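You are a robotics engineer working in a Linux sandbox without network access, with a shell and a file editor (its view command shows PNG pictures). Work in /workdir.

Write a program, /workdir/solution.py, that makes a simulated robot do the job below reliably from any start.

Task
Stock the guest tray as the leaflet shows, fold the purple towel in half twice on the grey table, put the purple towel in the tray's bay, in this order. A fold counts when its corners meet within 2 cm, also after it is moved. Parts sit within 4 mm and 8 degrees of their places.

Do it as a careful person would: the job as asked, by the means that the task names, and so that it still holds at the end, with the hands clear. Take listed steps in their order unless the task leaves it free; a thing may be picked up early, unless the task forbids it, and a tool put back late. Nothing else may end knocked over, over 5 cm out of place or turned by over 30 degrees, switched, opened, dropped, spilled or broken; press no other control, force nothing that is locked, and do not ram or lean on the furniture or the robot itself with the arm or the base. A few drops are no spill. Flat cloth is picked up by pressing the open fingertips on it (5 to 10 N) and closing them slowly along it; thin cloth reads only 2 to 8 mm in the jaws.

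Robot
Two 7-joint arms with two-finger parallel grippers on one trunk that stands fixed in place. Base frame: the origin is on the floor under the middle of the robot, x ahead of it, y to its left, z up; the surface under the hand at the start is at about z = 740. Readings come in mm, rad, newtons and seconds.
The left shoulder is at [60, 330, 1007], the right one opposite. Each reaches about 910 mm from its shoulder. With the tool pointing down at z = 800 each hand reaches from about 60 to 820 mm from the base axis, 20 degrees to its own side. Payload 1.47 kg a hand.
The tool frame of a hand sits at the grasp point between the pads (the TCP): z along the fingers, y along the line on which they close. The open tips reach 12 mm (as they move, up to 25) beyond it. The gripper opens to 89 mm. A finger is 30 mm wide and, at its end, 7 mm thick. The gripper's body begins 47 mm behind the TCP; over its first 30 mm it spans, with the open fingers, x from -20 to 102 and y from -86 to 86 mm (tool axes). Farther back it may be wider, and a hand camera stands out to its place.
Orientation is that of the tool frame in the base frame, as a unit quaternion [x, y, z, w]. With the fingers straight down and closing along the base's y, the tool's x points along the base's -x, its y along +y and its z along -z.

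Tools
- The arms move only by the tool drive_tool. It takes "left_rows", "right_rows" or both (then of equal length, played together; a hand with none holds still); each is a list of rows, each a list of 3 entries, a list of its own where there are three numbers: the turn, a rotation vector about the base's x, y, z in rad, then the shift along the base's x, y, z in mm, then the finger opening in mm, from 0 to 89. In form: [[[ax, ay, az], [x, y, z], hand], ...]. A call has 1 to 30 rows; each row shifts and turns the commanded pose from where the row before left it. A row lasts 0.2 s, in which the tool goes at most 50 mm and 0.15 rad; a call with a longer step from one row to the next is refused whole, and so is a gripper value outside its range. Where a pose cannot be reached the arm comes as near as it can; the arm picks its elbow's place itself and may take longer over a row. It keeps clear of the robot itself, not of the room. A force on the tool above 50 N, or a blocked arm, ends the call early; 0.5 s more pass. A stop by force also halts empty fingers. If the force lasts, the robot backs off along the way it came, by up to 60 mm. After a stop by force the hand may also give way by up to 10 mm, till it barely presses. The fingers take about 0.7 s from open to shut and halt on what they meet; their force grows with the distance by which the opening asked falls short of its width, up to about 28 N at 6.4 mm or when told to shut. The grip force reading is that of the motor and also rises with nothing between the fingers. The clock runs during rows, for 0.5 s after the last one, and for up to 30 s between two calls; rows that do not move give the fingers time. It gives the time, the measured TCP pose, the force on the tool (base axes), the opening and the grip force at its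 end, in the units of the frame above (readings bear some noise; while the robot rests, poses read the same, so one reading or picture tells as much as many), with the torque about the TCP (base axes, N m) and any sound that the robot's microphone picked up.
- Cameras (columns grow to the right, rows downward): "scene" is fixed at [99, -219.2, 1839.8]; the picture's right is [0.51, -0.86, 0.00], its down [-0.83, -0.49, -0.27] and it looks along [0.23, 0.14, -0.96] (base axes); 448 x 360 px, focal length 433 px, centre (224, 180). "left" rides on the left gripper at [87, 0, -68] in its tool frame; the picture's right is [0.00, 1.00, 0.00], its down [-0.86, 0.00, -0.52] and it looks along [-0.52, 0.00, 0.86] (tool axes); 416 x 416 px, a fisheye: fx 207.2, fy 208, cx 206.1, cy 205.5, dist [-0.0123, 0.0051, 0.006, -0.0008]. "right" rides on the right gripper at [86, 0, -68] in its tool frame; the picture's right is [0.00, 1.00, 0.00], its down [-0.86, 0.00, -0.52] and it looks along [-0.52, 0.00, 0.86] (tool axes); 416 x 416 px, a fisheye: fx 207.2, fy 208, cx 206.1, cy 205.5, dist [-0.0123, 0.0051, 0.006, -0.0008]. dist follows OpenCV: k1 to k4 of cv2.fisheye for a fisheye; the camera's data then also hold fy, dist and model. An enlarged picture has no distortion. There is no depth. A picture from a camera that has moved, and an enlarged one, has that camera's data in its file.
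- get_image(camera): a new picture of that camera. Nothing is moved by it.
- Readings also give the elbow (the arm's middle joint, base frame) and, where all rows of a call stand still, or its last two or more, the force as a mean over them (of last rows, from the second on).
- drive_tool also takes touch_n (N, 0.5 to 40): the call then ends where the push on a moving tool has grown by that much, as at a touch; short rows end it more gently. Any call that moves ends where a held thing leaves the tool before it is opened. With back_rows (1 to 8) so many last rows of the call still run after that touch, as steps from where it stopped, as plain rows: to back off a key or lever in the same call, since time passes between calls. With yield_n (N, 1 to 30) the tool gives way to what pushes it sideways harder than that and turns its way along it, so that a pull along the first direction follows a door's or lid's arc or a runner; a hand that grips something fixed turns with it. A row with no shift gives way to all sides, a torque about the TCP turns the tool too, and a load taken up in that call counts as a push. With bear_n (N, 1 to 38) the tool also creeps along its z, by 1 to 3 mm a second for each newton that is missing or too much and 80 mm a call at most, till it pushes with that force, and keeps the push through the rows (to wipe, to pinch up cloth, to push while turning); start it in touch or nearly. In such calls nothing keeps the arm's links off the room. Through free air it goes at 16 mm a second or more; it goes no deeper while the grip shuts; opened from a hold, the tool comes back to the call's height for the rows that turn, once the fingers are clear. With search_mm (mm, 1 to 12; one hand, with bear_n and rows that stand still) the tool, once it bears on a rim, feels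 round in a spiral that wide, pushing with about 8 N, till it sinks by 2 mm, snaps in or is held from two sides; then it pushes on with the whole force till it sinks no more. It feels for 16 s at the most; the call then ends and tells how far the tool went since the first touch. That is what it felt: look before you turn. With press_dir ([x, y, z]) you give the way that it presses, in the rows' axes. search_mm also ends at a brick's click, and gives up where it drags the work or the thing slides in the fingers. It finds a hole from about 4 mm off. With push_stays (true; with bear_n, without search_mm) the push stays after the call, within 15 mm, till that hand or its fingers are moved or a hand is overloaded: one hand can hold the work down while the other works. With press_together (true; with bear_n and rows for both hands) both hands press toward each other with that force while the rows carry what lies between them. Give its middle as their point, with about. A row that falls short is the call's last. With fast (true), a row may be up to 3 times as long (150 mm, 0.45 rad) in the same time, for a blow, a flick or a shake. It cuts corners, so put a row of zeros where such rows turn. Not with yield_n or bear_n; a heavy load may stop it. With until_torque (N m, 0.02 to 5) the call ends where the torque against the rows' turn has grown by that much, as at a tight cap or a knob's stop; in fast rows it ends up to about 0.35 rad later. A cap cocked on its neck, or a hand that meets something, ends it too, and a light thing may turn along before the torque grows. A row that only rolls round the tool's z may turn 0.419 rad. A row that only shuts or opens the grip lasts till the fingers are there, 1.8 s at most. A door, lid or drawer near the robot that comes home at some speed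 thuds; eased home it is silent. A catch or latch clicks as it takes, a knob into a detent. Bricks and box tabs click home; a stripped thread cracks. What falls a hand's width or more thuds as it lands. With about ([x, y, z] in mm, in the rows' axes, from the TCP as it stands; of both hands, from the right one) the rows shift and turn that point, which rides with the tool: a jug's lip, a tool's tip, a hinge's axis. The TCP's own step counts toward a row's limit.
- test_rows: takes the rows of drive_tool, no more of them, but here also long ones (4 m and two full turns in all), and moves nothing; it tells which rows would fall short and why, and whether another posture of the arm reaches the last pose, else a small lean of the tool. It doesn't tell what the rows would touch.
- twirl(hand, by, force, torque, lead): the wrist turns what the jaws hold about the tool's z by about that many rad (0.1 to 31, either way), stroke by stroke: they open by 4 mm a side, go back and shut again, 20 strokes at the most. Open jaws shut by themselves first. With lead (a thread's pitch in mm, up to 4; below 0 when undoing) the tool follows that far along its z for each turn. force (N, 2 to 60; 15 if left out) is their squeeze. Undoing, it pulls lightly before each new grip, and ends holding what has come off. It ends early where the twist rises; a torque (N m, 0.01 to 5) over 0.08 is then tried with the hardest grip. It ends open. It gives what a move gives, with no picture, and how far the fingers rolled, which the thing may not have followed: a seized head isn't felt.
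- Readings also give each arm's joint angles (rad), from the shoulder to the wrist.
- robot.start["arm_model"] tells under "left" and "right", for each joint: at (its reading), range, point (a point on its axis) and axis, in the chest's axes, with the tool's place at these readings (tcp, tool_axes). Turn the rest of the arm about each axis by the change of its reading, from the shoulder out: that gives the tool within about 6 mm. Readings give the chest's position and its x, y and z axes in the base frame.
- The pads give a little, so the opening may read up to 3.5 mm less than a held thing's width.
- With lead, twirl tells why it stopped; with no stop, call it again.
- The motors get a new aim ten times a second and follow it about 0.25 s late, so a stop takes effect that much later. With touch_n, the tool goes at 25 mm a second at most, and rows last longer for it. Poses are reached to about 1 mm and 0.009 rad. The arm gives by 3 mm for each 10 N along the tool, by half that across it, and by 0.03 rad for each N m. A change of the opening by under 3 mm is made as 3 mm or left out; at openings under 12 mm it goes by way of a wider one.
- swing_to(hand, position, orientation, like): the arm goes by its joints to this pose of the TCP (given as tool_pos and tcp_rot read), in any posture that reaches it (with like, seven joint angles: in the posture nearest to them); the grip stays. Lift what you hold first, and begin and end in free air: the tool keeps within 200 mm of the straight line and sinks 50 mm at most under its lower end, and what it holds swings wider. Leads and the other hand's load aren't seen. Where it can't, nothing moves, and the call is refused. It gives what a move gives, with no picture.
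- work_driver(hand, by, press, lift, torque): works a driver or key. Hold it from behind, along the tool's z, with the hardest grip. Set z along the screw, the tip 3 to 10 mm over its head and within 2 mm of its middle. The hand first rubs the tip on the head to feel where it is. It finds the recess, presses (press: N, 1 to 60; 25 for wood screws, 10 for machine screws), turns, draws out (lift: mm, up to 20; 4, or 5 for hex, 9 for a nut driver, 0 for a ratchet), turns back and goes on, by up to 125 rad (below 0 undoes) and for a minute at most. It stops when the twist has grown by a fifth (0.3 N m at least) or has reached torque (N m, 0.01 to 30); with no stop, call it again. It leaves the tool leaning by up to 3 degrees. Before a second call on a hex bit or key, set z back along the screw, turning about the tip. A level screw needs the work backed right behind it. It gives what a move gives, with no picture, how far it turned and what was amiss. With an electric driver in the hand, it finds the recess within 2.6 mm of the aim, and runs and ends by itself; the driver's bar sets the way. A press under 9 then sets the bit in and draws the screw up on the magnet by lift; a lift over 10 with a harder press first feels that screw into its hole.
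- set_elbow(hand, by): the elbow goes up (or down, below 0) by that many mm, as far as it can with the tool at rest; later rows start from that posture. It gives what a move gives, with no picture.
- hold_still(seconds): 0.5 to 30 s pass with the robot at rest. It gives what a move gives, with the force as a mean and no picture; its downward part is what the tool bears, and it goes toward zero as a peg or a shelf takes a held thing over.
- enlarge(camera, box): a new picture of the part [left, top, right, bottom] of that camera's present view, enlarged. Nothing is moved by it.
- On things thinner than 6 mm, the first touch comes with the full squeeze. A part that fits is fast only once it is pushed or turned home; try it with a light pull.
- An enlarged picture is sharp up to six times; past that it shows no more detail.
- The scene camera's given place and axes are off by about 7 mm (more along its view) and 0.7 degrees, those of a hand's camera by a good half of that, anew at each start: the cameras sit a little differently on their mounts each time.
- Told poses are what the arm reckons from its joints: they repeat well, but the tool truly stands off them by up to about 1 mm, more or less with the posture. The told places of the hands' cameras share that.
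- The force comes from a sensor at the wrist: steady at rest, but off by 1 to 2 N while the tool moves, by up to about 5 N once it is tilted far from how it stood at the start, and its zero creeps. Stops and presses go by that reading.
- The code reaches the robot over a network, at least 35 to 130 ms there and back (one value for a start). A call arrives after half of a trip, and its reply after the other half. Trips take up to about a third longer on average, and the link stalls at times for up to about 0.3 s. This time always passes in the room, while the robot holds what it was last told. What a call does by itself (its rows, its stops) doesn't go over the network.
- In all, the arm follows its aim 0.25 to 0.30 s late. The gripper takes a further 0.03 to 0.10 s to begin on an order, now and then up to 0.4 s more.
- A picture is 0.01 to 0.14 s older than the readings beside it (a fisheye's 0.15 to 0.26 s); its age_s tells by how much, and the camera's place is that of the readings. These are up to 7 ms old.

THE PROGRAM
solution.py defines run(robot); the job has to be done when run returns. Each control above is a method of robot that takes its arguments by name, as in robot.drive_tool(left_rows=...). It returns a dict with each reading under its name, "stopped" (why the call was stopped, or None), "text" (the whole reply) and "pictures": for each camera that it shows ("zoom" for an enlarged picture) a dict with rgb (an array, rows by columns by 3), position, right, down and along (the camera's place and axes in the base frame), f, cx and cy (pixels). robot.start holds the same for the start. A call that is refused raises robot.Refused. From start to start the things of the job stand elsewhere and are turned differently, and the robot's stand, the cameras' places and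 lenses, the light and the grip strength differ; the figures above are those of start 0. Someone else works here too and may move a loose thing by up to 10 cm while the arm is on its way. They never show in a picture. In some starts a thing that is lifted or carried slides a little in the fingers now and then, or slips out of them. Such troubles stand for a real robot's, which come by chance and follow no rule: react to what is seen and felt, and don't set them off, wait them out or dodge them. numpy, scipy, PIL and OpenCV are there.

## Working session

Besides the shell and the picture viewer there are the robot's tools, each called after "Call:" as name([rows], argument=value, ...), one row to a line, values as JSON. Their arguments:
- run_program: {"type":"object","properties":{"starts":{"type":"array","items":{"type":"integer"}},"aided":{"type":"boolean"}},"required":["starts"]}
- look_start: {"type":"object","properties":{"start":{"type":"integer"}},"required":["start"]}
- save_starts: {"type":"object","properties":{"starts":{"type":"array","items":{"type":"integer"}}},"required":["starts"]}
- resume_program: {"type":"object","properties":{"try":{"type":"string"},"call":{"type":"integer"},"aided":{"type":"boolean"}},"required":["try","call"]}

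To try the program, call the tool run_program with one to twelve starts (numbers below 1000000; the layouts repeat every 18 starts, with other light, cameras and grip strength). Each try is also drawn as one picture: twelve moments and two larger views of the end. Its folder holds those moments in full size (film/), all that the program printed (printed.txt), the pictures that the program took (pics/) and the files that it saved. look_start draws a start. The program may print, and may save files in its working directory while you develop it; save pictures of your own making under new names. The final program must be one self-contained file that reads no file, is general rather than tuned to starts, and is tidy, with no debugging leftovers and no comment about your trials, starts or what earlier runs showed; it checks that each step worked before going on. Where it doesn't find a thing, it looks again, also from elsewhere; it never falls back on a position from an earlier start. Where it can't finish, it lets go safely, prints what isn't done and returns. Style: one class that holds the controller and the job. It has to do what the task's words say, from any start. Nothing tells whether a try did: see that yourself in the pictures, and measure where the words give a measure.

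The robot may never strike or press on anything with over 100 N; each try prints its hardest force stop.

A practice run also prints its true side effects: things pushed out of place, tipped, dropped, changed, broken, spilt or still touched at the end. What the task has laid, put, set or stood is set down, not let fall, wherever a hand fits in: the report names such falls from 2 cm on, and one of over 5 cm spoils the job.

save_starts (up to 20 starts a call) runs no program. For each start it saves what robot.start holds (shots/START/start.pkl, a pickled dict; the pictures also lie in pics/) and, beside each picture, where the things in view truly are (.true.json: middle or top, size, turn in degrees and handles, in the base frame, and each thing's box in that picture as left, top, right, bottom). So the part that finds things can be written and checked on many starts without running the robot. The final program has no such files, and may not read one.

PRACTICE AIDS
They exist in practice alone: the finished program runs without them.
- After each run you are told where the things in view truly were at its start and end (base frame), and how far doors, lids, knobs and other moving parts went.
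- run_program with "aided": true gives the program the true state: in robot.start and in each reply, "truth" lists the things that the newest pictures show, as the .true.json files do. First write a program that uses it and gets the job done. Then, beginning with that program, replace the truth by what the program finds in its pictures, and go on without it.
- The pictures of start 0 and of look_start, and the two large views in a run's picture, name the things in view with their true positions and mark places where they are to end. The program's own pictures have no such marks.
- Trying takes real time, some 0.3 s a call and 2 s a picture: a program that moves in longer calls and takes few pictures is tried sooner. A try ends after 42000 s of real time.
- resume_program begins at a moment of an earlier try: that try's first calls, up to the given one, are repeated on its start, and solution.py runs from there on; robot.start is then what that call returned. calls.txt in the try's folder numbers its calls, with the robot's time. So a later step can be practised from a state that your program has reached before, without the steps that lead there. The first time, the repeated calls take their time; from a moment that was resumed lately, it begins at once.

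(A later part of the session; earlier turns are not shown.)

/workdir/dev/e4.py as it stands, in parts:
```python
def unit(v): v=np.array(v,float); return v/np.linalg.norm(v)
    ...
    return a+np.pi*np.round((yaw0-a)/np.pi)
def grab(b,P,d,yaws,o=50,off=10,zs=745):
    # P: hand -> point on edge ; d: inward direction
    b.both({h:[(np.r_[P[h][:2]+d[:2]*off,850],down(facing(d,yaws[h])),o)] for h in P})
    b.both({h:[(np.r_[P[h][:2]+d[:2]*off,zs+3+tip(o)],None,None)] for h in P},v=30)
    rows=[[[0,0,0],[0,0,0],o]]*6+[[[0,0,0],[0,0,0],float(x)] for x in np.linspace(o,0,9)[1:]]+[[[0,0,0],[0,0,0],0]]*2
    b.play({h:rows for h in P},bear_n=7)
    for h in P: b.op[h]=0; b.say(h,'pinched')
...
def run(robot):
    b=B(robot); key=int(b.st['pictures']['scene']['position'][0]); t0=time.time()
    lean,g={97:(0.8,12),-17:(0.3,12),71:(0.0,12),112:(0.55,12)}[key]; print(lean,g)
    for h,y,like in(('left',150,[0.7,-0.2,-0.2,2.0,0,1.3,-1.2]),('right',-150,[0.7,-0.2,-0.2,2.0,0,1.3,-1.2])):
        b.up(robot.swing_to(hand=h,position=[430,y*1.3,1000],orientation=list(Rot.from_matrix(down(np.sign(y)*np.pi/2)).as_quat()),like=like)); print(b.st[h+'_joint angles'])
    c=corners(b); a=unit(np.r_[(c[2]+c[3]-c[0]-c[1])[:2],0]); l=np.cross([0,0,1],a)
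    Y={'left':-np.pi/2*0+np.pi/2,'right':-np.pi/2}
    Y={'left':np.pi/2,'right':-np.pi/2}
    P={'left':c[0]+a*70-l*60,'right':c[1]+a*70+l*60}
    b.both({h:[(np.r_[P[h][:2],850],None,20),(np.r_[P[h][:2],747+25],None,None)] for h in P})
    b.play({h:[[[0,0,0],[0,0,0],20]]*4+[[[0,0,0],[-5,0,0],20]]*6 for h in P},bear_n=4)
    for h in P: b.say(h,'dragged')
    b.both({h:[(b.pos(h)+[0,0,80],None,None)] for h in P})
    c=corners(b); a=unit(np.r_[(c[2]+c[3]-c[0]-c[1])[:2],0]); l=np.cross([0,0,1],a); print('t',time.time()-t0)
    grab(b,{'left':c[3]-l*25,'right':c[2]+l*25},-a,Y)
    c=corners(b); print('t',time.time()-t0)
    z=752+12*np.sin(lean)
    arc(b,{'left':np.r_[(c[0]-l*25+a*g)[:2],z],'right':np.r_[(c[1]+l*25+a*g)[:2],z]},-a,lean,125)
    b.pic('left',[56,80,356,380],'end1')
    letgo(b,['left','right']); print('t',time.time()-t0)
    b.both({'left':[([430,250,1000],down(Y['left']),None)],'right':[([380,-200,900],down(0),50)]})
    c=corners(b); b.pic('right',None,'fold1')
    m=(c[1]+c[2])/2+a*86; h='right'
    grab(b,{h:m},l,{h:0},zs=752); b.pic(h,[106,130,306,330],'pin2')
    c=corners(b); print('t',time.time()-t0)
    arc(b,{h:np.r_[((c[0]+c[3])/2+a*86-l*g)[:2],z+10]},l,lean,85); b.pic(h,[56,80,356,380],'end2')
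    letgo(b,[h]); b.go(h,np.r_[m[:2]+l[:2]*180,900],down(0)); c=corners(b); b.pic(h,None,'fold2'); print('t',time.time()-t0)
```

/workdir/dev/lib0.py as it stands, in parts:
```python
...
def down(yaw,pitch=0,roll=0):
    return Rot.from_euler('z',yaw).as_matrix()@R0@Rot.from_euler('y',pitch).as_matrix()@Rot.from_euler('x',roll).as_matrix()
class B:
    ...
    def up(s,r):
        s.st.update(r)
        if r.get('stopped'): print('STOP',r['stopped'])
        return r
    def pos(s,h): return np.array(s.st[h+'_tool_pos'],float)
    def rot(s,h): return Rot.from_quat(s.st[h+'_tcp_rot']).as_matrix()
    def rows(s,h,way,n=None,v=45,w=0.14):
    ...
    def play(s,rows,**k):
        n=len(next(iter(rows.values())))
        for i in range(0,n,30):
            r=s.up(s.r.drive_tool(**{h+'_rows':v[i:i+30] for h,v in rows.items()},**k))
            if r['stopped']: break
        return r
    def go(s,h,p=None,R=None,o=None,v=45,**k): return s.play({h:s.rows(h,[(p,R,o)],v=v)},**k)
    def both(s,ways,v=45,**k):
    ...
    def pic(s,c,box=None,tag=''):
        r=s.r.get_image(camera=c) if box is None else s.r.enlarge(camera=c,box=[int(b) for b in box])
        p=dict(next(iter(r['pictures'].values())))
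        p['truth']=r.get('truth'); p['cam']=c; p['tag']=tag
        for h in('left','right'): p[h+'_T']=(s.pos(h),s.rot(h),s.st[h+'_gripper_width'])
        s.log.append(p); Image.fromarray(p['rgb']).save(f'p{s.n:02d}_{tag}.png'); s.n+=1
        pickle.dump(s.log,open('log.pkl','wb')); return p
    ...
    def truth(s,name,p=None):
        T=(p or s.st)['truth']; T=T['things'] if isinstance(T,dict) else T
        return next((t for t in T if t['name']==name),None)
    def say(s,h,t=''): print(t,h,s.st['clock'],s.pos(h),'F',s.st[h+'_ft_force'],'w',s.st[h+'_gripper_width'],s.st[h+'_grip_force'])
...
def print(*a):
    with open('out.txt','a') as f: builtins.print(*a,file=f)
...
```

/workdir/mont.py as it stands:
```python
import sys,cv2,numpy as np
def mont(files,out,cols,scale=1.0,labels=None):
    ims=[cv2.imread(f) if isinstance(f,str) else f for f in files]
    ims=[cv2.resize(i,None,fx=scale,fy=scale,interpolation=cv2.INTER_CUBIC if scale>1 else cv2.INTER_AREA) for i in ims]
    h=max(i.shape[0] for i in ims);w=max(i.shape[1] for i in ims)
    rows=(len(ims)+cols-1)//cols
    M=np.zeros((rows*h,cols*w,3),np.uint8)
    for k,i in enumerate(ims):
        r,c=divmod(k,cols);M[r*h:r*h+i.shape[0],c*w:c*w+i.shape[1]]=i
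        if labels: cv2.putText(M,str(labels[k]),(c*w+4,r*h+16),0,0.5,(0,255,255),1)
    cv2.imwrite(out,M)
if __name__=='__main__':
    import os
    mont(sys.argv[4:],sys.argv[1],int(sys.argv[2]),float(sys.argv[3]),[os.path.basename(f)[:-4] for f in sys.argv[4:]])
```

Call:
run_program(starts=[17,35,71,89,107,125], aided=true)

```text
start 17: the program ran to its end; ended at 82 s after 47 calls; force stops 0; side effects: none; picture: runs/008_start17/film.png
truly, at the start (base frame, mm): bamboo guest tray middle [460.0, -461.0, 752.0], turned 6.0 degrees; white soap dish middle [328.0, 403.0, 758.0], turned 161.0 degrees; bamboo soap rack middle [476.0, 386.0, 753.0], turned 23.0 degrees; orange guest soap middle [392.0, 319.0, 762.0], turned 168.0 degrees; blue tooth mug middle [471.0, 238.0, 790.0], turned -79.0 degrees; green guest bottle middle [473.0, 168.0, 790.0], turned -174.0 degrees; pink guest bottle middle [319.0, 116.0, 754.0], turned 102.0 degrees; yellow guest bottle middle [413.0, 167.0, 790.0], turned 47.0 degrees; purple towel middle [490.0, -85.0, 743.0], its own corners [[314.0, 37.0, 743.0], [318.0, -211.0, 743.0], [660.0, -202.0, 744.0], [661.0, 38.0, 748.0]], 100% lying open; grey table top [695.0, -70.0, 740.0], turned -90.0 degrees; tray's bay top [406.0, -466.0, 747.0], turned 6.0 degrees; toiletries board middle [416.0, 288.0, 744.0], turned -79.0 degrees; guest tray leaflet middle [760.0, -120.0, 873.0], turned -90.0 degrees
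truly, at the end (base frame, mm): bamboo guest tray middle [460.0, -461.0, 752.0], turned 6.0 degrees; white soap dish middle [328.0, 403.0, 758.0], turned 161.0 degrees; bamboo soap rack middle [476.0, 386.0, 753.0], turned 23.0 degrees; orange guest soap middle [392.0, 319.0, 762.0], turned 168.0 degrees; blue tooth mug middle [471.0, 238.0, 790.0], turned -79.0 degrees; green guest bottle middle [473.0, 168.0, 790.0], turned -174.0 degrees; pink guest bottle middle [319.0, 116.0, 754.0], turned 102.0 degrees; yellow guest bottle middle [413.0, 167.0, 790.0], turned 47.0 degrees; purple towel middle [416.0, -470.0, 764.0], its own corners [[357.0, -524.0, 750.0], [372.0, -551.0, 771.0], [356.0, -550.0, 756.0], [352.0, -540.0, 752.0]], 25% lying open; grey table top [695.0, -70.0, 740.0], turned -90.0 degrees; tray's bay top [406.0, -466.0, 747.0], turned 6.0 degrees; toiletries board middle [416.0, 288.0, 744.0], turned -79.0 degrees

start 35: the program ran to its end; ended at 83 s after 47 calls; force stops 0; side effects: none; picture: runs/008_start35/film.png
truly, at the start (base frame, mm): bamboo guest tray middle [460.0, -461.0, 752.0], turned 6.0 degrees; white soap dish middle [328.0, 403.0, 758.0], turned 161.0 degrees; bamboo soap rack middle [476.0, 386.0, 753.0], turned 23.0 degrees; orange guest soap middle [392.0, 319.0, 762.0], turned 168.0 degrees; blue tooth mug middle [471.0, 238.0, 790.0], turned -79.0 degrees; green guest bottle middle [473.0, 168.0, 790.0], turned -174.0 degrees; pink guest bottle middle [319.0, 116.0, 754.0], turned 102.0 degrees; yellow guest bottle middle [413.0, 167.0, 790.0], turned 47.0 degrees; purple towel middle [490.0, -85.0, 743.0], its own corners [[314.0, 37.0, 743.0], [318.0, -211.0, 743.0], [660.0, -202.0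, 744.0], [661.0, 38.0, 748.0]], 100% lying open; grey table top [695.0, -70.0, 740.0], turned -90.0 degrees; tray's bay top [406.0, -466.0, 747.0], turned 6.0 degrees; toiletries board middle [416.0, 288.0, 744.0], turned -79.0 degrees; guest tray leaflet middle [760.0, -120.0, 873.0], turned -90.0 degrees
truly, at the end (base frame, mm): bamboo guest tray middle [460.0, -461.0, 752.0], turned 6.0 degrees; white soap dish middle [328.0, 403.0, 758.0], turned 161.0 degrees; bamboo soap rack middle [476.0, 386.0, 753.0], turned 23.0 degrees; orange guest soap middle [392.0, 319.0, 762.0], turned 168.0 degrees; blue tooth mug middle [471.0, 238.0, 790.0], turned -79.0 degrees; green guest bottle middle [473.0, 168.0, 790.0], turned -174.0 degrees; pink guest bottle middle [319.0, 116.0, 754.0], turned 102.0 degrees; yellow guest bottle middle [413.0, 167.0, 790.0], turned 47.0 degrees; purple towel middle [432.0, -503.0, 771.0], its own corners [[356.0, -546.0, 750.0], [498.0, -563.0, 757.0], [481.0, -563.0, 801.0], [399.0, -432.0, 750.0]], 21% lying open; grey table top [695.0, -70.0, 740.0], turned -90.0 degrees; tray's bay top [406.0, -466.0, 747.0], turned 6.0 degrees; toiletries board middle [416.0, 288.0, 744.0], turned -79.0 degrees

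start 71: the program ran to its end; ended at 78 s after 47 calls; force stops 0; side effects: none; picture: runs/008_start71/film.png
truly, at the start (base frame, mm): bamboo guest tray middle [460.0, -461.0, 752.0], turned 6.0 degrees; white soap dish middle [328.0, 403.0, 758.0], turned 161.0 degrees; bamboo soap rack middle [476.0, 386.0, 753.0], turned 23.0 degrees; orange guest soap middle [392.0, 319.0, 762.0], turned 168.0 degrees; blue tooth mug middle [471.0, 238.0, 790.0], turned -79.0 degrees; green guest bottle middle [473.0, 168.0, 790.0], turned -174.0 degrees; pink guest bottle middle [319.0, 116.0, 754.0], turned 102.0 degrees; yellow guest bottle middle [413.0, 167.0, 790.0], turned 47.0 degrees; purple towel middle [490.0, -85.0, 743.0], its own corners [[314.0, 37.0, 743.0], [318.0, -211.0, 743.0], [660.0, -202.0, 744.0], [661.0, 38.0, 748.0]], 100% lying open; grey table top [695.0, -70.0, 740.0], turned -90.0 degrees; tray's bay top [406.0, -466.0, 747.0], turned 6.0 degrees; toiletries board middle [416.0, 288.0, 744.0], turned -79.0 degrees; guest tray leaflet middle [760.0, -120.0, 873.0], turned -90.0 degrees
truly, at the end (base frame, mm): bamboo guest tray middle [460.0, -461.0, 752.0], turned 6.0 degrees; white soap dish middle [328.0, 403.0, 758.0], turned 161.0 degrees; bamboo soap rack middle [476.0, 386.0, 753.0], turned 23.0 degrees; orange guest soap middle [392.0, 319.0, 762.0], turned 168.0 degrees; blue tooth mug middle [471.0, 238.0, 790.0], turned -79.0 degrees; green guest bottle middle [473.0, 168.0, 790.0], turned -174.0 degrees; pink guest bottle middle [319.0, 116.0, 754.0], turned 102.0 degrees; yellow guest bottle middle [413.0, 167.0, 790.0], turned 47.0 degrees; purple towel middle [430.0, -476.0, 767.0], its own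 corners [[371.0, -559.0, 750.0], [372.0, -547.0, 795.0], [355.0, -540.0, 764.0], [395.0, -538.0, 755.0]], 25% lying open; grey table top [695.0, -70.0, 740.0], turned -90.0 degrees; tray's bay top [406.0, -466.0, 747.0], turned 6.0 degrees; toiletries board middle [416.0, 288.0, 744.0], turned -79.0 degrees

start 89: the program ran to its end; ended at 75 s after 47 calls; force stops 0; side effects: none; picture: runs/008_start89/film.png
truly, at the start (base frame, mm): bamboo guest tray middle [461.0, -461.0, 752.0], turned 6.0 degrees; white soap dish middle [327.0, 403.0, 758.0], turned 161.0 degrees; bamboo soap rack middle [476.0, 386.0, 753.0], turned 23.0 degrees; orange guest soap middle [392.0, 319.0, 762.0], turned 168.0 degrees; blue tooth mug middle [471.0, 238.0, 790.0], turned -79.0 degrees; green guest bottle middle [473.0, 168.0, 790.0], turned -174.0 degrees; pink guest bottle middle [319.0, 117.0, 754.0], turned 102.0 degrees; yellow guest bottle middle [413.0, 167.0, 790.0], turned 47.0 degrees; purple towel middle [490.0, -85.0, 743.0], its own corners [[314.0, 37.0, 743.0], [319.0, -211.0, 743.0], [660.0, -202.0, 744.0], [661.0, 38.0, 748.0]], 100% lying open; grey table top [695.0, -70.0, 740.0], turned -90.0 degrees; tray's bay top [406.0, -466.0, 747.0], turned 6.0 degrees; toiletries board middle [416.0, 288.0, 744.0], turned -79.0 degrees; guest tray leaflet middle [760.0, -120.0, 873.0], turned -90.0 degrees
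truly, at the end (base frame, mm): bamboo guest tray middle [461.0, -461.0, 752.0], turned 6.0 degrees; white soap dish middle [327.0, 403.0, 758.0], turned 161.0 degrees; bamboo soap rack middle [476.0, 386.0, 753.0], turned 23.0 degrees; orange guest soap middle [392.0, 319.0, 762.0], turned 168.0 degrees; blue tooth mug middle [471.0, 238.0, 790.0], turned -79.0 degrees; green guest bottle middle [473.0, 168.0, 790.0], turned -174.0 degrees; pink guest bottle middle [319.0, 117.0, 754.0], turned 102.0 degrees; yellow guest bottle middle [413.0, 167.0, 790.0], turned 47.0 degrees; purple towel middle [414.0, -475.0, 765.0], its own corners [[376.0, -547.0, 750.0], [411.0, -573.0, 755.0], [370.0, -534.0, 770.0], [369.0, -545.0, 753.0]], 25% lying open; grey table top [695.0, -70.0, 740.0], turned -90.0 degrees; tray's bay top [406.0, -466.0, 747.0], turned 6.0 degrees; toiletries board middle [416.0, 288.0, 744.0], turned -79.0 degrees

start 107: the program ran to its end; ended at 89 s after 47 calls; force stops 0; side effects: none; picture: runs/008_start107/film.png
truly, at the start (base frame, mm): bamboo guest tray middle [461.0, -461.0, 752.0], turned 6.0 degrees; white soap dish middle [327.0, 403.0, 758.0], turned 161.0 degrees; bamboo soap rack middle [476.0, 386.0, 753.0], turned 23.0 degrees; orange guest soap middle [392.0, 319.0, 762.0], turned 168.0 degrees; blue tooth mug middle [471.0, 238.0, 790.0], turned -79.0 degrees; green guest bottle middle [473.0, 168.0, 790.0], turned -174.0 degrees; pink guest bottle middle [319.0, 117.0, 754.0], turned 102.0 degrees; yellow guest bottle middle [413.0, 167.0, 790.0], turned 47.0 degrees; purple towel middle [490.0, -85.0, 743.0], its own corners [[314.0, 37.0, 743.0], [319.0, -211.0, 743.0], [660.0, -202.0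, 744.0], [661.0, 38.0, 748.0]], 100% lying open; grey table top [695.0, -70.0, 740.0], turned -90.0 degrees; tray's bay top [406.0, -466.0, 747.0], turned 6.0 degrees; toiletries board middle [416.0, 288.0, 744.0], turned -79.0 degrees; guest tray leaflet middle [760.0, -120.0, 873.0], turned -90.0 degrees
truly, at the end (base frame, mm): bamboo guest tray middle [461.0, -461.0, 752.0], turned 6.0 degrees; white soap dish middle [327.0, 403.0, 758.0], turned 161.0 degrees; bamboo soap rack middle [476.0, 386.0, 753.0], turned 23.0 degrees; orange guest soap middle [392.0, 319.0, 762.0], turned 168.0 degrees; blue tooth mug middle [471.0, 238.0, 790.0], turned -79.0 degrees; green guest bottle middle [473.0, 168.0, 790.0], turned -174.0 degrees; pink guest bottle middle [319.0, 117.0, 754.0], turned 102.0 degrees; yellow guest bottle middle [413.0, 167.0, 790.0], turned 47.0 degrees; purple towel middle [415.0, -486.0, 769.0], its own corners [[420.0, -558.0, 750.0], [485.0, -575.0, 753.0], [339.0, -558.0, 750.0], [397.0, -556.0, 752.0]], 26% lying open; grey table top [695.0, -70.0, 740.0], turned -90.0 degrees; toiletries board middle [416.0, 288.0, 744.0], turned -79.0 degrees

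start 125: the program ran to its end; ended at 78 s after 47 calls; force stops 0; side effects: none; picture: runs/008_start125/film.png
truly, at the start (base frame, mm): bamboo guest tray middle [460.0, -461.0, 752.0], turned 6.0 degrees; white soap dish middle [328.0, 403.0, 758.0], turned 161.0 degrees; bamboo soap rack middle [476.0, 386.0, 753.0], turned 23.0 degrees; orange guest soap middle [392.0, 319.0, 762.0], turned 168.0 degrees; blue tooth mug middle [471.0, 238.0, 790.0], turned -79.0 degrees; green guest bottle middle [473.0, 168.0, 790.0], turned -174.0 degrees; pink guest bottle middle [319.0, 116.0, 754.0], turned 102.0 degrees; yellow guest bottle middle [413.0, 167.0, 790.0], turned 47.0 degrees; purple towel middle [490.0, -85.0, 743.0], its own corners [[314.0, 37.0, 743.0], [318.0, -211.0, 743.0], [660.0, -202.0, 744.0], [661.0, 38.0, 748.0]], 100% lying open; grey table top [695.0, -70.0, 740.0], turned -90.0 degrees; tray's bay top [406.0, -466.0, 747.0], turned 6.0 degrees; toiletries board middle [416.0, 288.0, 744.0], turned -79.0 degrees; guest tray leaflet middle [760.0, -120.0, 873.0], turned -90.0 degrees
truly, at the end (base frame, mm): bamboo guest tray middle [460.0, -461.0, 752.0], turned 6.0 degrees; white soap dish middle [328.0, 403.0, 758.0], turned 161.0 degrees; bamboo soap rack middle [476.0, 386.0, 753.0], turned 23.0 degrees; orange guest soap middle [392.0, 319.0, 762.0], turned 168.0 degrees; blue tooth mug middle [471.0, 238.0, 790.0], turned -79.0 degrees; green guest bottle middle [473.0, 168.0, 790.0], turned -174.0 degrees; pink guest bottle middle [319.0, 116.0, 754.0], turned 102.0 degrees; yellow guest bottle middle [413.0, 167.0, 790.0], turned 47.0 degrees; purple towel middle [407.0, -471.0, 765.0], its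 own corners [[405.0, -530.0, 750.0], [381.0, -565.0, 767.0], [360.0, -573.0, 750.0], [341.0, -539.0, 750.0]], 25% lying open; grey table top [695.0, -70.0, 740.0], turned -90.0 degrees; tray's bay top [406.0, -466.0, 747.0], turned 6.0 degrees; toiletries board middle [416.0, 288.0, 744.0], turned -79.0 degrees
```

```bash
cd /workdir/runs; L=$(ls | tail -6); for d in $L; do echo == $d; cut -c1-130 $d/out.txt | sed 's/\], \[/|/g; s/, /,/g; s/towel (\[\[//; s/\.[0-9]\{5,\}//' | grep -v '^t \|arc end'; tail -1 $d/out.txt; done; python3 ../mont.py ../v/a.png 7 0.6 $(for d in $L; do ls $d/p??_*; done)
```

```text
== 008_start107
(0.45,36,6,100,60,50,10,40,70,15)
314,37,743|319,-211,743|660,-202,744|661,38,748]],752.0,1.0)
dragged left 13.6 [356. -26. 769.] F [0.8,0.5,3.6] w 20.1 0.1
dragged right 13.6 [ 360. -193.  769.] F [0.8,1.4,3.7] w 19.5 0.0
284,13,743|289,-235,743|632,-224,743|631,19,744]],746.0,1.0)
pinched left 32.5 [627.  -7. 768.] F [0.4,-0.1,6.4] w 3.9 5.1
pinched right 32.5 [ 627. -199.  769.] F [-0.3,-0.5,7.2] w 7.5 20.7
293,5,743|316,-242,743|630,-223,742|624,14,751]],756.0,0.97)
294,5,743|316,-242,743|412,-213,802|376,8,834]],837.0,0.52)
  tip [318. -20. 757.] [319. -19. 757.]
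  tip [ 339. -216.  758.] [ 339. -216.  757.]
294,5,743|315,-243,743|312,-246,754|292,-6,752]],755.0,0.52)
pinched right 60.3 [ 374. -232.  771.] F [0.0,1.9,6.8] w 6.3 5.5
294,-18,743|316,-263,743|330,-263,749|292,-29,752]],762.0,0.5)
294,-19,743|319,-266,743|304,-106,828|292,-29,752]],828.0,0.43)
  tip [353. -58. 767.] [354. -58. 767.]
294,-19,743|324,-265,750|289,-32,756|292,-29,749]],774.0,0.4)
pinched right 76.2 [ 341. -100.  777.] F [0.6,0.7,8.2] w 15.6 21.3
295,-44,743|312,-244,744|293,-53,758|294,-53,749]],786.0,0.34)
lifted right 78.6 [ 341. -141.  914.] F [0.2,0.2,-0.5] w 13.5 21.1
293,-125,830|288,-196,774|289,-108,860|293,-119,848]],924.0,0.18)
laid right 85.2 [ 391. -513.  799.] F [0.7,0.2,1.5] w 12.9 19.8
420,-558,750|485,-575,753|339,-558,750|397,-556,752]],806.0,0.26)
t 959.8088538646698
== 008_start125
(0.6,50,10,115,70,60,15,86,89,20)
314,37,743|318,-211,743|660,-202,744|661,38,748]],752.0,1.0)
dragged left 13.6 [356. -26. 769.] F [0.8,1.1,3.7] w 20.2 0.0
dragged right 13.6 [ 358. -193.  769.] F [0.8,0.3,4.0] w 20.2 0.1
285,13,743|290,-235,743|633,-223,743|631,20,744]],746.0,1.0)
pinched left 28.1 [623.  -7. 768.] F [-1.6,-0.2,7.2] w 7.2 2.9
pinched right 28.1 [ 624. -198.  768.] F [-0.7,-0.3,7.0] w 6.8 5.0
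304,12,743|314,-237,743|627,-222,744|625,18,743]],760.0,0.96)
304,12,743|313,-237,743|407,-234,845|396,14,844]],860.0,0.52)
  tip [342. -12. 761.] [340. -12. 759.]
  tip [ 347. -211.  760.] [ 347. -211.  759.]
304,11,743|311,-237,743|353,-238,758|351,10,757]],766.0,0.47)
pinched right 50.6 [ 403. -219.  772.] F [-1.0,1.3,7.9] w 10.8 24.3
308,-8,743|321,-253,743|314,-255,769|291,-11,751]],769.0,0.48)
312,-11,743|288,-104,825|274,-84,831|295,-14,751]],848.0,0.29)
  tip [374. -55. 769.] [375. -56. 769.]
312,-11,743|281,-49,759|272,-32,743|295,-14,747]],780.0,0.29)
pinched right 66.4 [377. -44. 777.] F [0.4,-1.7,7.1] w 20.5 26.9
321,0,743|286,-37,787|281,-8,755|311,-2,746]],802.0,0.23)
lifted right 68.9 [377. -85. 914.] F [0.0,-0.4,-0.2] w 20.2 25.3
315,-59,856|282,-87,915|279,-54,896|308,-48,882]],937.0,0.16)
laid right 74.9 [ 400. -466.  799.] F [-1.1,-0.8,1.0] w 14.0 27.8
405,-530,750|381,-565,767|360,-573,750|341,-539,750]],794.0,0.25)
t 858.0491554737091
== 008_start17
(0.6,50,10,100,86,50,10,86,70,15)
314,37,743|318,-211,743|660,-202,744|661,38,748]],752.0,1.0)
dragged left 17.0 [356. -27. 769.] F [0.8,1.0,3.7] w 19.9 0.0
dragged right 17.0 [ 359. -193.  770.] F [0.9,0.7,3.8] w 19.9 0.1
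285,13,743|290,-234,743|633,-223,743|632,20,744]],746.0,1.0)
pinched left 31.8 [623.  -7. 768.] F [-1.0,-0.7,7.2] w 6.7 2.9
pinched right 31.8 [ 622. -198.  768.] F [-1.3,-0.2,7.0] w 7.3 3.8
305,14,743|312,-235,743|626,-223,744|625,18,743]],760.0,0.96)
305,14,743|312,-235,743|406,-233,832|398,17,830]],847.0,0.52)
  tip [341.  -9. 759.] [341. -10. 759.]
  tip [ 346. -209.  759.] [ 346. -209.  759.]
300,13,743|308,-235,743|309,-236,755|299,11,752]],756.0,0.52)
pinched right 53.4 [ 395. -222.  771.] F [0.6,1.4,7.1] w 8.7 21.2
304,-5,743|318,-252,743|318,-252,767|302,-7,752]],768.0,0.5)
304,-5,743|312,-104,830|307,-90,835|302,-7,752]],835.0,0.29)
  tip [390. -40. 773.] [390. -39. 769.]
304,-5,743|305,-20,766|306,1,752|302,-7,748]],771.0,0.27)
pinched right 69.0 [392. -20. 781.] F [0.7,-0.3,7.5] w 14.3 20.4
315,16,743|312,-5,786|327,22,762|315,17,749]],792.0,0.23)
lifted right 71.5 [392. -60. 918.] F [0.2,-0.1,-0.2] w 13.7 17.4
323,-19,871|310,-50,917|328,-19,903|321,-19,884]],927.0,0.15)
laid right 78.4 [ 385. -467.  798.] F [0.2,0.1,1.1] w 8.7 21.0
357,-524,750|372,-551,771|356,-550,756|352,-540,752]],794.0,0.25)
t 880.4020829200745
== 008_start35
(0.6,40,5,100,55,50,10,55,70,15)
314,37,743|318,-211,743|660,-202,744|661,38,748]],752.0,1.0)
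dragged left 16.6 [356. -26. 769.] F [1.2,0.9,3.8] w 19.6 0.1
dragged right 16.6 [ 359. -193.  769.] F [0.7,1.2,3.8] w 20.0 0.2
285,13,743|290,-234,743|633,-224,743|632,20,744]],746.0,1.0)
pinched left 32.5 [631.  -5. 769.] F [0.4,0.2,6.9] w 6.5 3.3
pinched right 32.5 [ 630. -198.  768.] F [-0.7,-0.6,6.9] w 8.5 16.8
296,7,743|317,-241,743|635,-224,742|629,17,749]],759.0,0.97)
STOP stopped in row 4 (left hand): the held thing left the tool; the commanded pose is now the measured one
298,7,743|317,-241,743|604,-223,785|644,-5,745]],804.0,0.92)
  tip [323. -16. 758.] [324. -17. 759.]
  tip [ 342. -216.  759.] [ 341. -215.  759.]
293,6,743|310,-242,743|333,-233,767|500,-116,743]],774.0,0.53)
pinched right 50.6 [ 380. -226.  772.] F [-0.9,-0.7,6.6] w 0.0 16.1
290,-7,743|356,-240,743|390,-230,746|511,-97,743]],782.0,0.51)
290,-6,743|349,-246,743|382,-234,760|511,-97,743]],778.0,0.52)
  tip [451. -97. 804.] [456. -85. 769.]
290,-6,743|349,-246,743|382,-234,760|511,-97,743]],778.0,0.52)
pinched right 69.8 [ 441. -159.  774.] F [1.5,0.3,6.9] w 12.1 18.7
299,-13,743|371,-247,743|404,-224,754|511,-126,743]],787.0,0.45)
lifted right 72.4 [ 439. -200.  911.] F [0.1,0.2,-0.3] w 11.5 17.6
325,-148,743|393,-233,795|408,-264,837|514,-181,867]],917.0,0.22)
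laid right 79.0 [ 394. -498.  803.] F [0.9,-0.1,2.3] w 11.2 17.1
356,-546,750|498,-563,757|481,-563,801|399,-432,750]],803.0,0.21)
t 727.0601427555084
== 008_start71
(0.6,44,10,80,40,56,12,55,80,20)
314,37,743|318,-211,743|660,-202,744|661,38,748]],752.0,1.0)
dragged left 16.5 [355. -26. 769.] F [1.0,0.6,3.5] w 20.0 0.1
dragged right 16.5 [ 359. -193.  769.] F [0.7,1.2,3.8] w 20.0 0.1
285,13,743|291,-234,743|633,-223,743|632,20,744]],746.0,1.0)
pinched left 31.0 [624.  -8. 769.] F [-1.1,-0.7,6.9] w 6.8 3.4
pinched right 31.0 [ 624. -198.  768.] F [-1.2,0.0,6.3] w 6.5 4.2
306,17,743|309,-231,743|627,-221,742|626,19,744]],758.0,0.96)
305,17,743|309,-232,743|401,-228,815|397,20,814]],829.0,0.53)
  tip [338.  -7. 758.] [338.  -7. 759.]
  tip [ 339. -206.  759.] [ 340. -206.  759.]
301,16,743|305,-231,743|305,-231,754|302,14,756]],756.0,0.53)
pinched right 51.0 [ 345. -217.  771.] F [0.1,0.6,6.9] w 10.0 19.9
293,-6,743|309,-234,747|307,-228,761|294,-8,756]],764.0,0.48)
293,-4,743|299,-95,807|298,-88,816|294,-6,757]],822.0,0.3)
  tip [334. -44. 769.] [335. -44. 769.]
293,-4,743|291,-22,769|291,-4,756|292,-6,749]],776.0,0.27)
pinched right 66.1 [348. -27. 777.] F [-0.4,-2.1,7.2] w 13.2 23.6
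301,23,743|308,-38,804|303,-17,755|305,-13,748]],804.0,0.24)
lifted right 68.5 [348. -67. 914.] F [0.3,-0.2,-0.6] w 12.8 23.9
269,-20,743|310,-80,941|303,-59,892|307,-59,878]],941.0,0.17)
laid right 74.8 [ 398. -498.  798.] F [0.6,-0.2,0.2] w 12.0 22.3
371,-559,750|372,-547,795|355,-540,764|395,-538,755]],799.0,0.25)
t 843.10502409935
== 008_start89
(0.8,50,10,80,60,44,8,70,60,12)
314,37,743|319,-211,743|660,-202,744|661,38,748]],752.0,1.0)
dragged left 13.6 [356. -27. 769.] F [0.3,0.8,3.7] w 19.9 0.1
dragged right 13.6 [ 360. -193.  769.] F [0.9,1.1,3.8] w 19.5 0.0
284,13,743|289,-234,743|632,-223,743|631,20,744]],746.0,1.0)
pinched left 29.4 [622.  -6. 769.] F [-1.1,-0.3,6.3] w 4.3 24.9
pinched right 29.4 [ 623. -198.  768.] F [-1.6,0.6,7.9] w 7.4 3.2
308,15,743|312,-233,743|626,-223,744|625,18,743]],760.0,0.95)
307,15,743|312,-233,743|405,-230,819|400,16,818]],833.0,0.51)
  tip [370.  -9. 806.] [343.  -9. 761.]
  tip [ 389. -206.  811.] [ 346. -207.  761.]
307,15,743|312,-233,743|379,-232,755|368,14,760]],765.0,0.51)
pinched right 48.9 [ 408. -221.  772.] F [-0.7,1.2,8.5] w 8.6 21.6
309,-4,743|322,-252,743|383,-242,770|369,-5,760]],776.0,0.49)
309,-4,743|309,-88,817|381,-51,823|312,-10,755]],829.0,0.28)
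  tip [375. -52. 799.] [371. -35. 771.]
309,-4,743|282,-62,747|337,-15,755|310,-9,750]],774.0,0.28)
pinched right 63.1 [380. -33. 778.] F [-0.4,-1.5,8.0] w 16.8 22.9
321,3,743|283,-43,751|346,-11,765|338,4,750]],788.0,0.24)
lifted right 65.7 [381. -73. 914.] F [0.1,0.1,-0.2] w 15.6 20.1
320,-44,863|284,-71,874|345,-56,903|330,-40,893]],925.0,0.15)
laid right 72.2 [ 379. -485.  798.] F [0.4,0.1,0.7] w 13.7 15.0
376,-547,750|411,-573,755|370,-534,770|369,-545,753]],790.0,0.25)
t 739.552206993103
```

View /workdir/v/a.png

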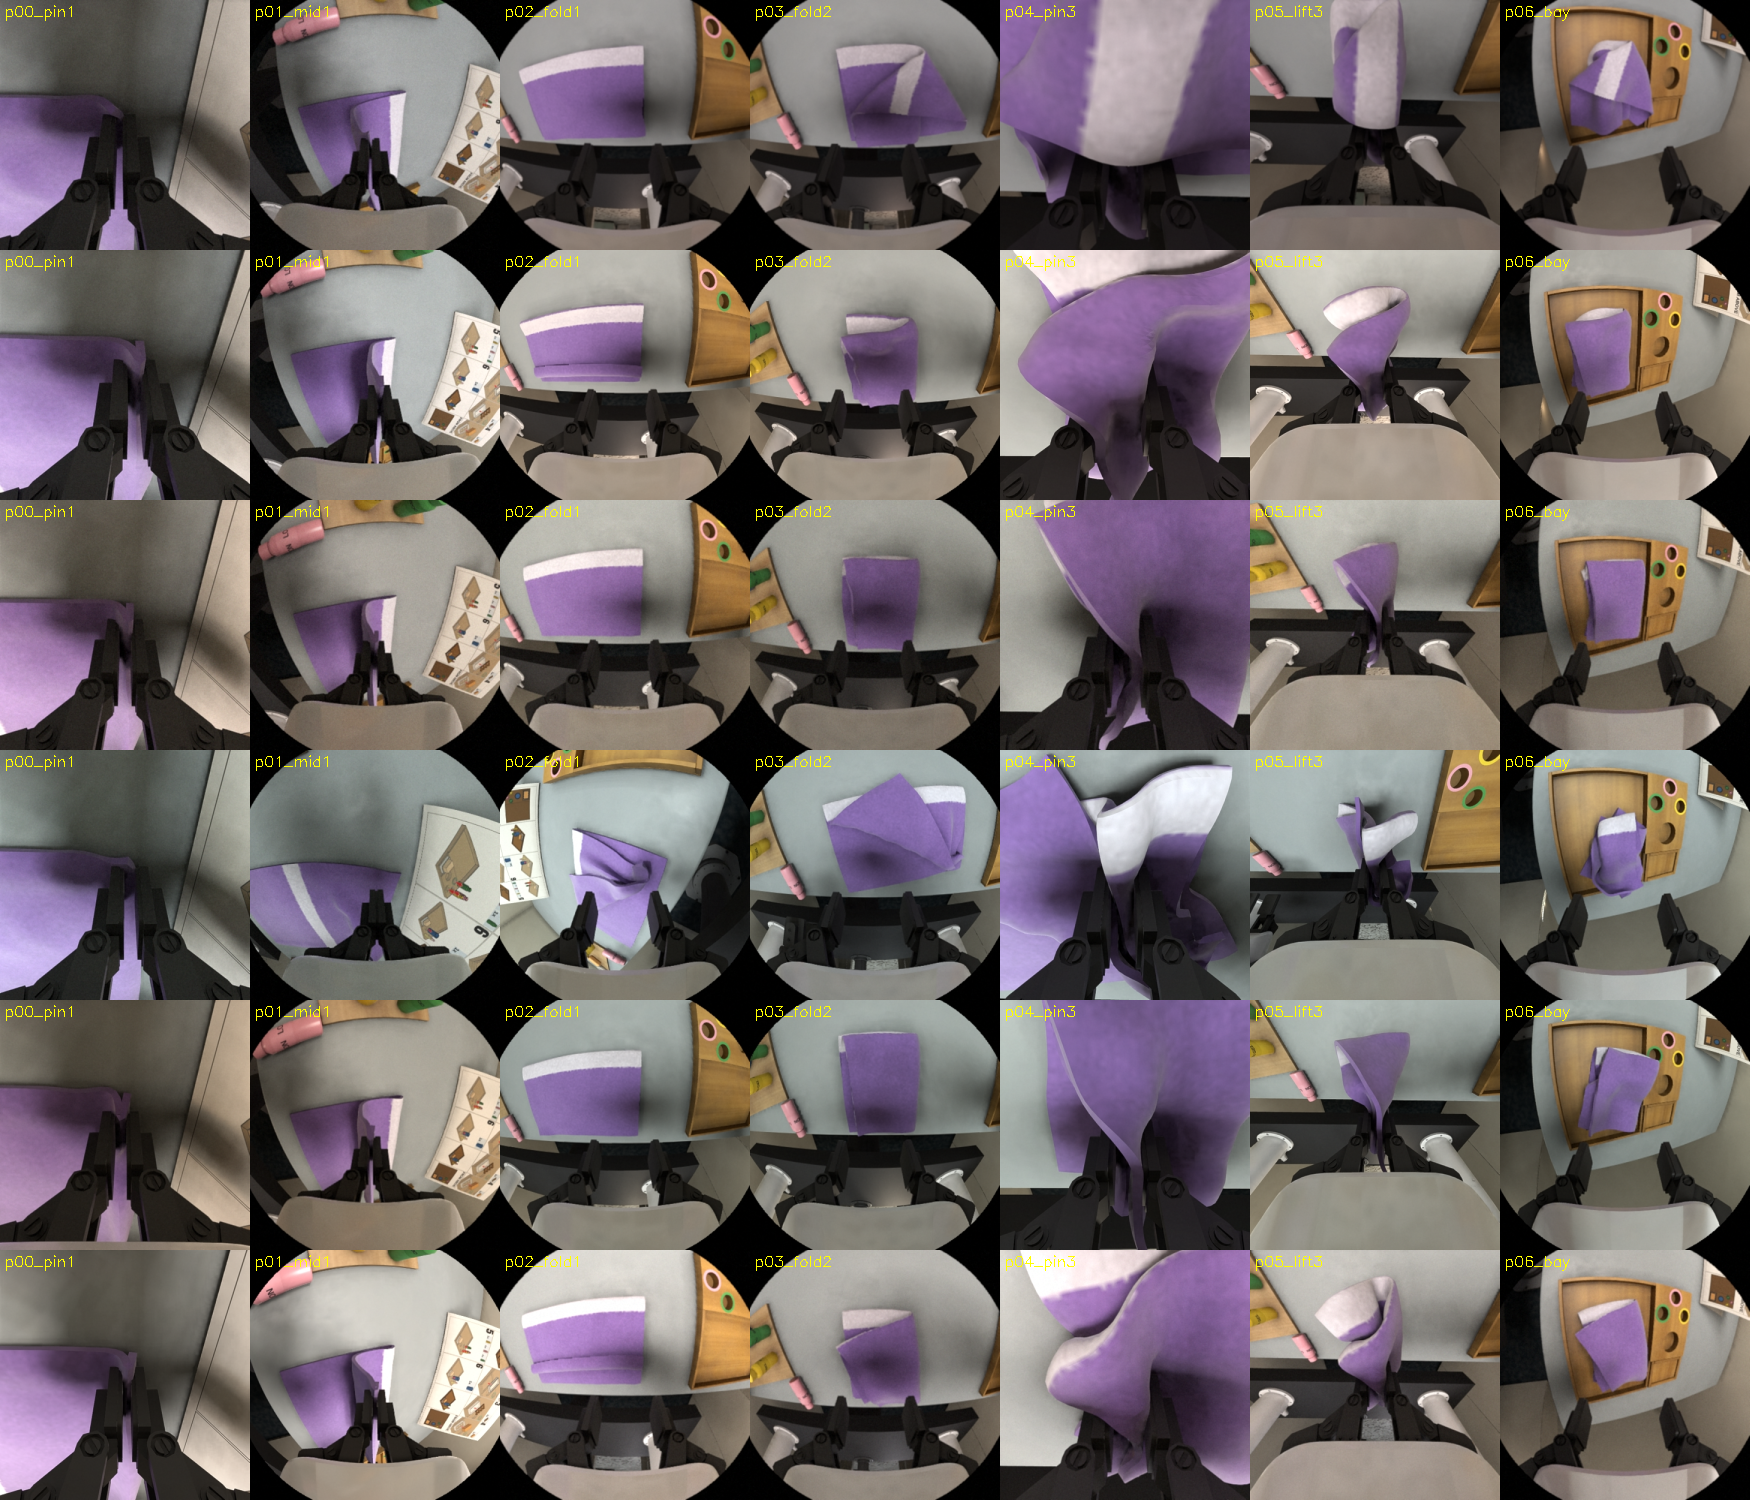

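Call:
save_starts(starts=[143,161,179,197])

```text
shots/143: start.pkl, pics/000_scene.true.json, pics/000_right.true.json, pics/000_left.true.json
shots/161: start.pkl, pics/000_scene.true.json, pics/000_right.true.json, pics/000_left.true.json
shots/179: start.pkl, pics/000_scene.true.json, pics/000_right.true.json, pics/000_left.true.json
shots/197: start.pkl, pics/000_scene.true.json, pics/000_right.true.json, pics/000_left.true.json
```

```bash
cd /workdir/dev; python3 - <<'E'
import pickle
keys=[round(float(pickle.load(open(f'../shots/{i}/start.pkl','rb'))['pictures']['scene']['position'][0]),1) for i in (17,35,53,71,89,107,125,143,161,179,197)]
print(keys)
s=open('e4.py').read()
s=s[:s.index('def arc')].replace('zs=745):','zs=745,F=7):').replace('bear_n=7','bear_n=F')+'KEYS=%r\n'%keys+'''
def corners(b,cam='scene'):
    for c in (cam,'right','left'):
        t=b.truth('purple towel',b.r.get_image(camera=c))
        if t: break
    c=np.array(t['own_corners']); print(' '.join('%d,%d,%d'%tuple(x) for x in c),'top',t['top_z'])
    return c
def arc(b,ends,d,lean,height,t0=0,t1=1,S=None):
    ax=np.cross([0,0,1],d); ways={}
    S=S or {h:(b.pos(h)+b.rot(h)[:,2]*25,b.rot(h)) for h in ends}
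    for h,e in ends.items():
        s,R=S[h]; w=[]
        for t,z in ((0.04,0.3),(0.15,0.7),(0.3,0.95),(0.45,1),(0.6,0.9),(0.75,0.62),(0.88,0.25),(1,0)):
            if not t0+1e-6<t<=t1+1e-6: continue
            Q=Rot.from_rotvec(ax*lean*t).as_matrix()@R
            p=s+(e-s)*t+[0,0,height*z]
            w.append((p-Q[:,2]*25,Q,None))
        ways[h]=w
    b.both(ways,v=25)
    if t1==1:
        for h in ends: print('  tip',b.pos(h)+b.rot(h)[:,2]*25-ends[h],b.st[h+'_gripper_width'])
    return S
def letgo(b,hs,d,o,sweep):
    b.both({h:[(b.pos(h)+[0,0,o/2*abs(b.rot(h)[2,1])],None,o)] for h in hs})
    if sweep: b.both({h:[(b.pos(h)+d*sweep*0.5,None,None),(b.pos(h)+d*sweep+[0,0,10],None,None),(b.pos(h)+d*sweep+[0,0,90],None,None)] for h in hs},v=15)
    else: b.both({h:[(b.pos(h)-b.rot(h)[:,2]*40,None,None),(b.pos(h)-b.rot(h)[:,2]*40+[0,0,80],None,None)] for h in hs},v=20)
def run(robot):
    b=B(robot); k=KEYS.index(round(float(b.st['pictures']['scene']['position'][0]),1)); t0=time.time()
    V=[(0.5,80,0, 50,'w',75,86,54,7),(0.5,80,40, 50,'w',75,55,54,7),(0.3,80,40, 50,'l',89,86,58,7),(0.3,60,40, 60,'l',70,55,58,7),(0.0,80,45, 60,'w',70,86,15,7),
       (0.5,60,0, 70,'w',60,70,58,10),(0.3,80,0, 40,'w',89,70,30,7),(0.15,70,45, 50,'l',70,15,58,7),(0.4,70,30, 86,'w',80,70,52,10),(0.4,70,45, 50,'l',89,145,58,7),(0.4,70,45, 60,'l',89,60,70,10)][k]; print(V)
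    lean,H,sw,s2,mode,o3,sa,sl,F=V
    Y={'left':1.5*np.pi,'right':-1.5*np.pi}
    for h,y,like in(('left',150,[0.7,-0.2,-0.2,2.0,0,1.3,1.9]),('right',-150,[0.7,-0.2,-0.2,2.0,0,1.3,1.9])):
        b.up(robot.swing_to(hand=h,position=[430,y*1.3,1000],orientation=list(Rot.from_matrix(down(Y[h])).as_quat()),like=like))
    c=corners(b); a=unit(np.r_[(c[2]+c[3]-c[0]-c[1])[:2],0]); l=np.cross([0,0,1],a)
    P={'left':c[0]+a*70-l*40,'right':c[1]+a*70+l*40}
    b.both({h:[(np.r_[P[h][:2],860],None,20),(np.r_[P[h][:2],747+25],None,None)] for h in P})
    b.play({h:[[[0,0,0],[0,0,0],20]]*4+[[[0,0,0],[-10,-8,0],20]]*3 for h in P},bear_n=4)
    b.both({h:[(b.pos(h)+[0,0,80],None,None)] for h in P})
    c=corners(b); a=unit(np.r_[(c[2]+c[3]-c[0]-c[1])[:2],0]); l=np.cross([0,0,1],a)
    grab(b,{'left':c[3]-l*25,'right':c[2]+l*25},-a,Y,50,10); g=35
    c=corners(b)
    z=752+12*np.sin(lean)
    E=lambda c:{'left':np.r_[(c[0]-l*18+a*g)[:2],z],'right':np.r_[(c[1]+l*32+a*g)[:2],z]}
    arc(b,E(c),-a,lean,H)
    letgo(b,['left','right'],-a,30,sw)
    b.both({'left':[([400,350,1050],down(Y['left']),None)],'right':[([380,-200,900],down(-np.pi),50)]})
    print('FOLD1'); c=corners(b); b.pic('right',None,'fold1')
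    m=c[1]+a*s2; h='right'
    grab(b,{h:m},l,{h:-np.pi},56,14,zs=750); g=42
    c=corners(b)
    E=lambda c:{h:np.r_[(c[0]+a*s2-l*(g-14))[:2],z+10]}
    arc(b,E(c),l,lean,H*0.75)
    letgo(b,[h],l,45,sw); b.go(h,np.r_[m[:2]+l[:2]*180+a[:2]*30,880],down(-np.pi)); print('FOLD2'); c=corners(b); b.pic(h,None,'fold2')
    m=c[0]+a*sa-l*(120-sl); d=l if mode=='w' else a
    grab(b,{h:m},d,{h:-np.pi if mode=='w' else -np.pi/2},o3,0,zs=765,F=F); b.pic(h,[56,80,356,380],'pin3'); corners(b); zp=b.pos(h)[2]
    b.go(h,b.pos(h)+[0,0,90],v=20); b.say(h,'lifted'); b.pic(h,[56,80,356,380],'lift3'); corners(b)
    bay=np.array([406,-466,747.]); Q=Rot.from_euler('z',(np.pi/2 if mode=='w' else -np.pi/2)+0.105-np.arctan2(a[1],a[0])).as_matrix()
    R=Q@b.rot(h); o=bay+(Q@a)*(sa-86)+(Q@l)*(sl-60); o[2]=zp+7
    b.both({h:[(o+[0,0,85],R,None),(o+[0,0,40],R,None)]},v=35); b.go(h,o+[0,0,2],v=10); b.say(h,'laid')
    b.play({h:[[[0,0,0],[0,0,0],0]]*3+[[[0,0,0],[0,0,0],float(x)] for x in np.linspace(b.st[h+'_gripper_width'],o3,10)[1:]]+[[[0,0,0],[0,0,0],o3]]*2},bear_n=5); b.op[h]=o3; b.say(h,'opened')
    b.go(h,b.pos(h)+[0,0,100],v=20); print('BAY'); corners(b); b.pic(h,None,'bay'); print('t',int(time.time()-t0))
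    if k==0:
      for h,y in (('left',0),('right',-180)):
        b.go(h,[350,y*2,950],down(Y[h]) if h=='left' else down(-np.pi)); b.go(h,None,down(Y[h]))
        for ln in (0.3,0.5,0.7):
            R=Rot.from_rotvec([0,-ln,0]).as_matrix()@down(Y[h])
            print(robot.test_rows(**{h+'_rows':b.rows(h,[(np.array([275,y,760])-R[:,2]*25,R,None)],n=[1])})['text'])
'''
open('e6.py','w').write(s)
E
cat lib0.py e6.py > ../solution.py
```

```text
[97.2, -17.2, 237.0, 71.3, 112.6, 23.9, 118.0, 49.9, 170.1, 5.2, 111.5]
```

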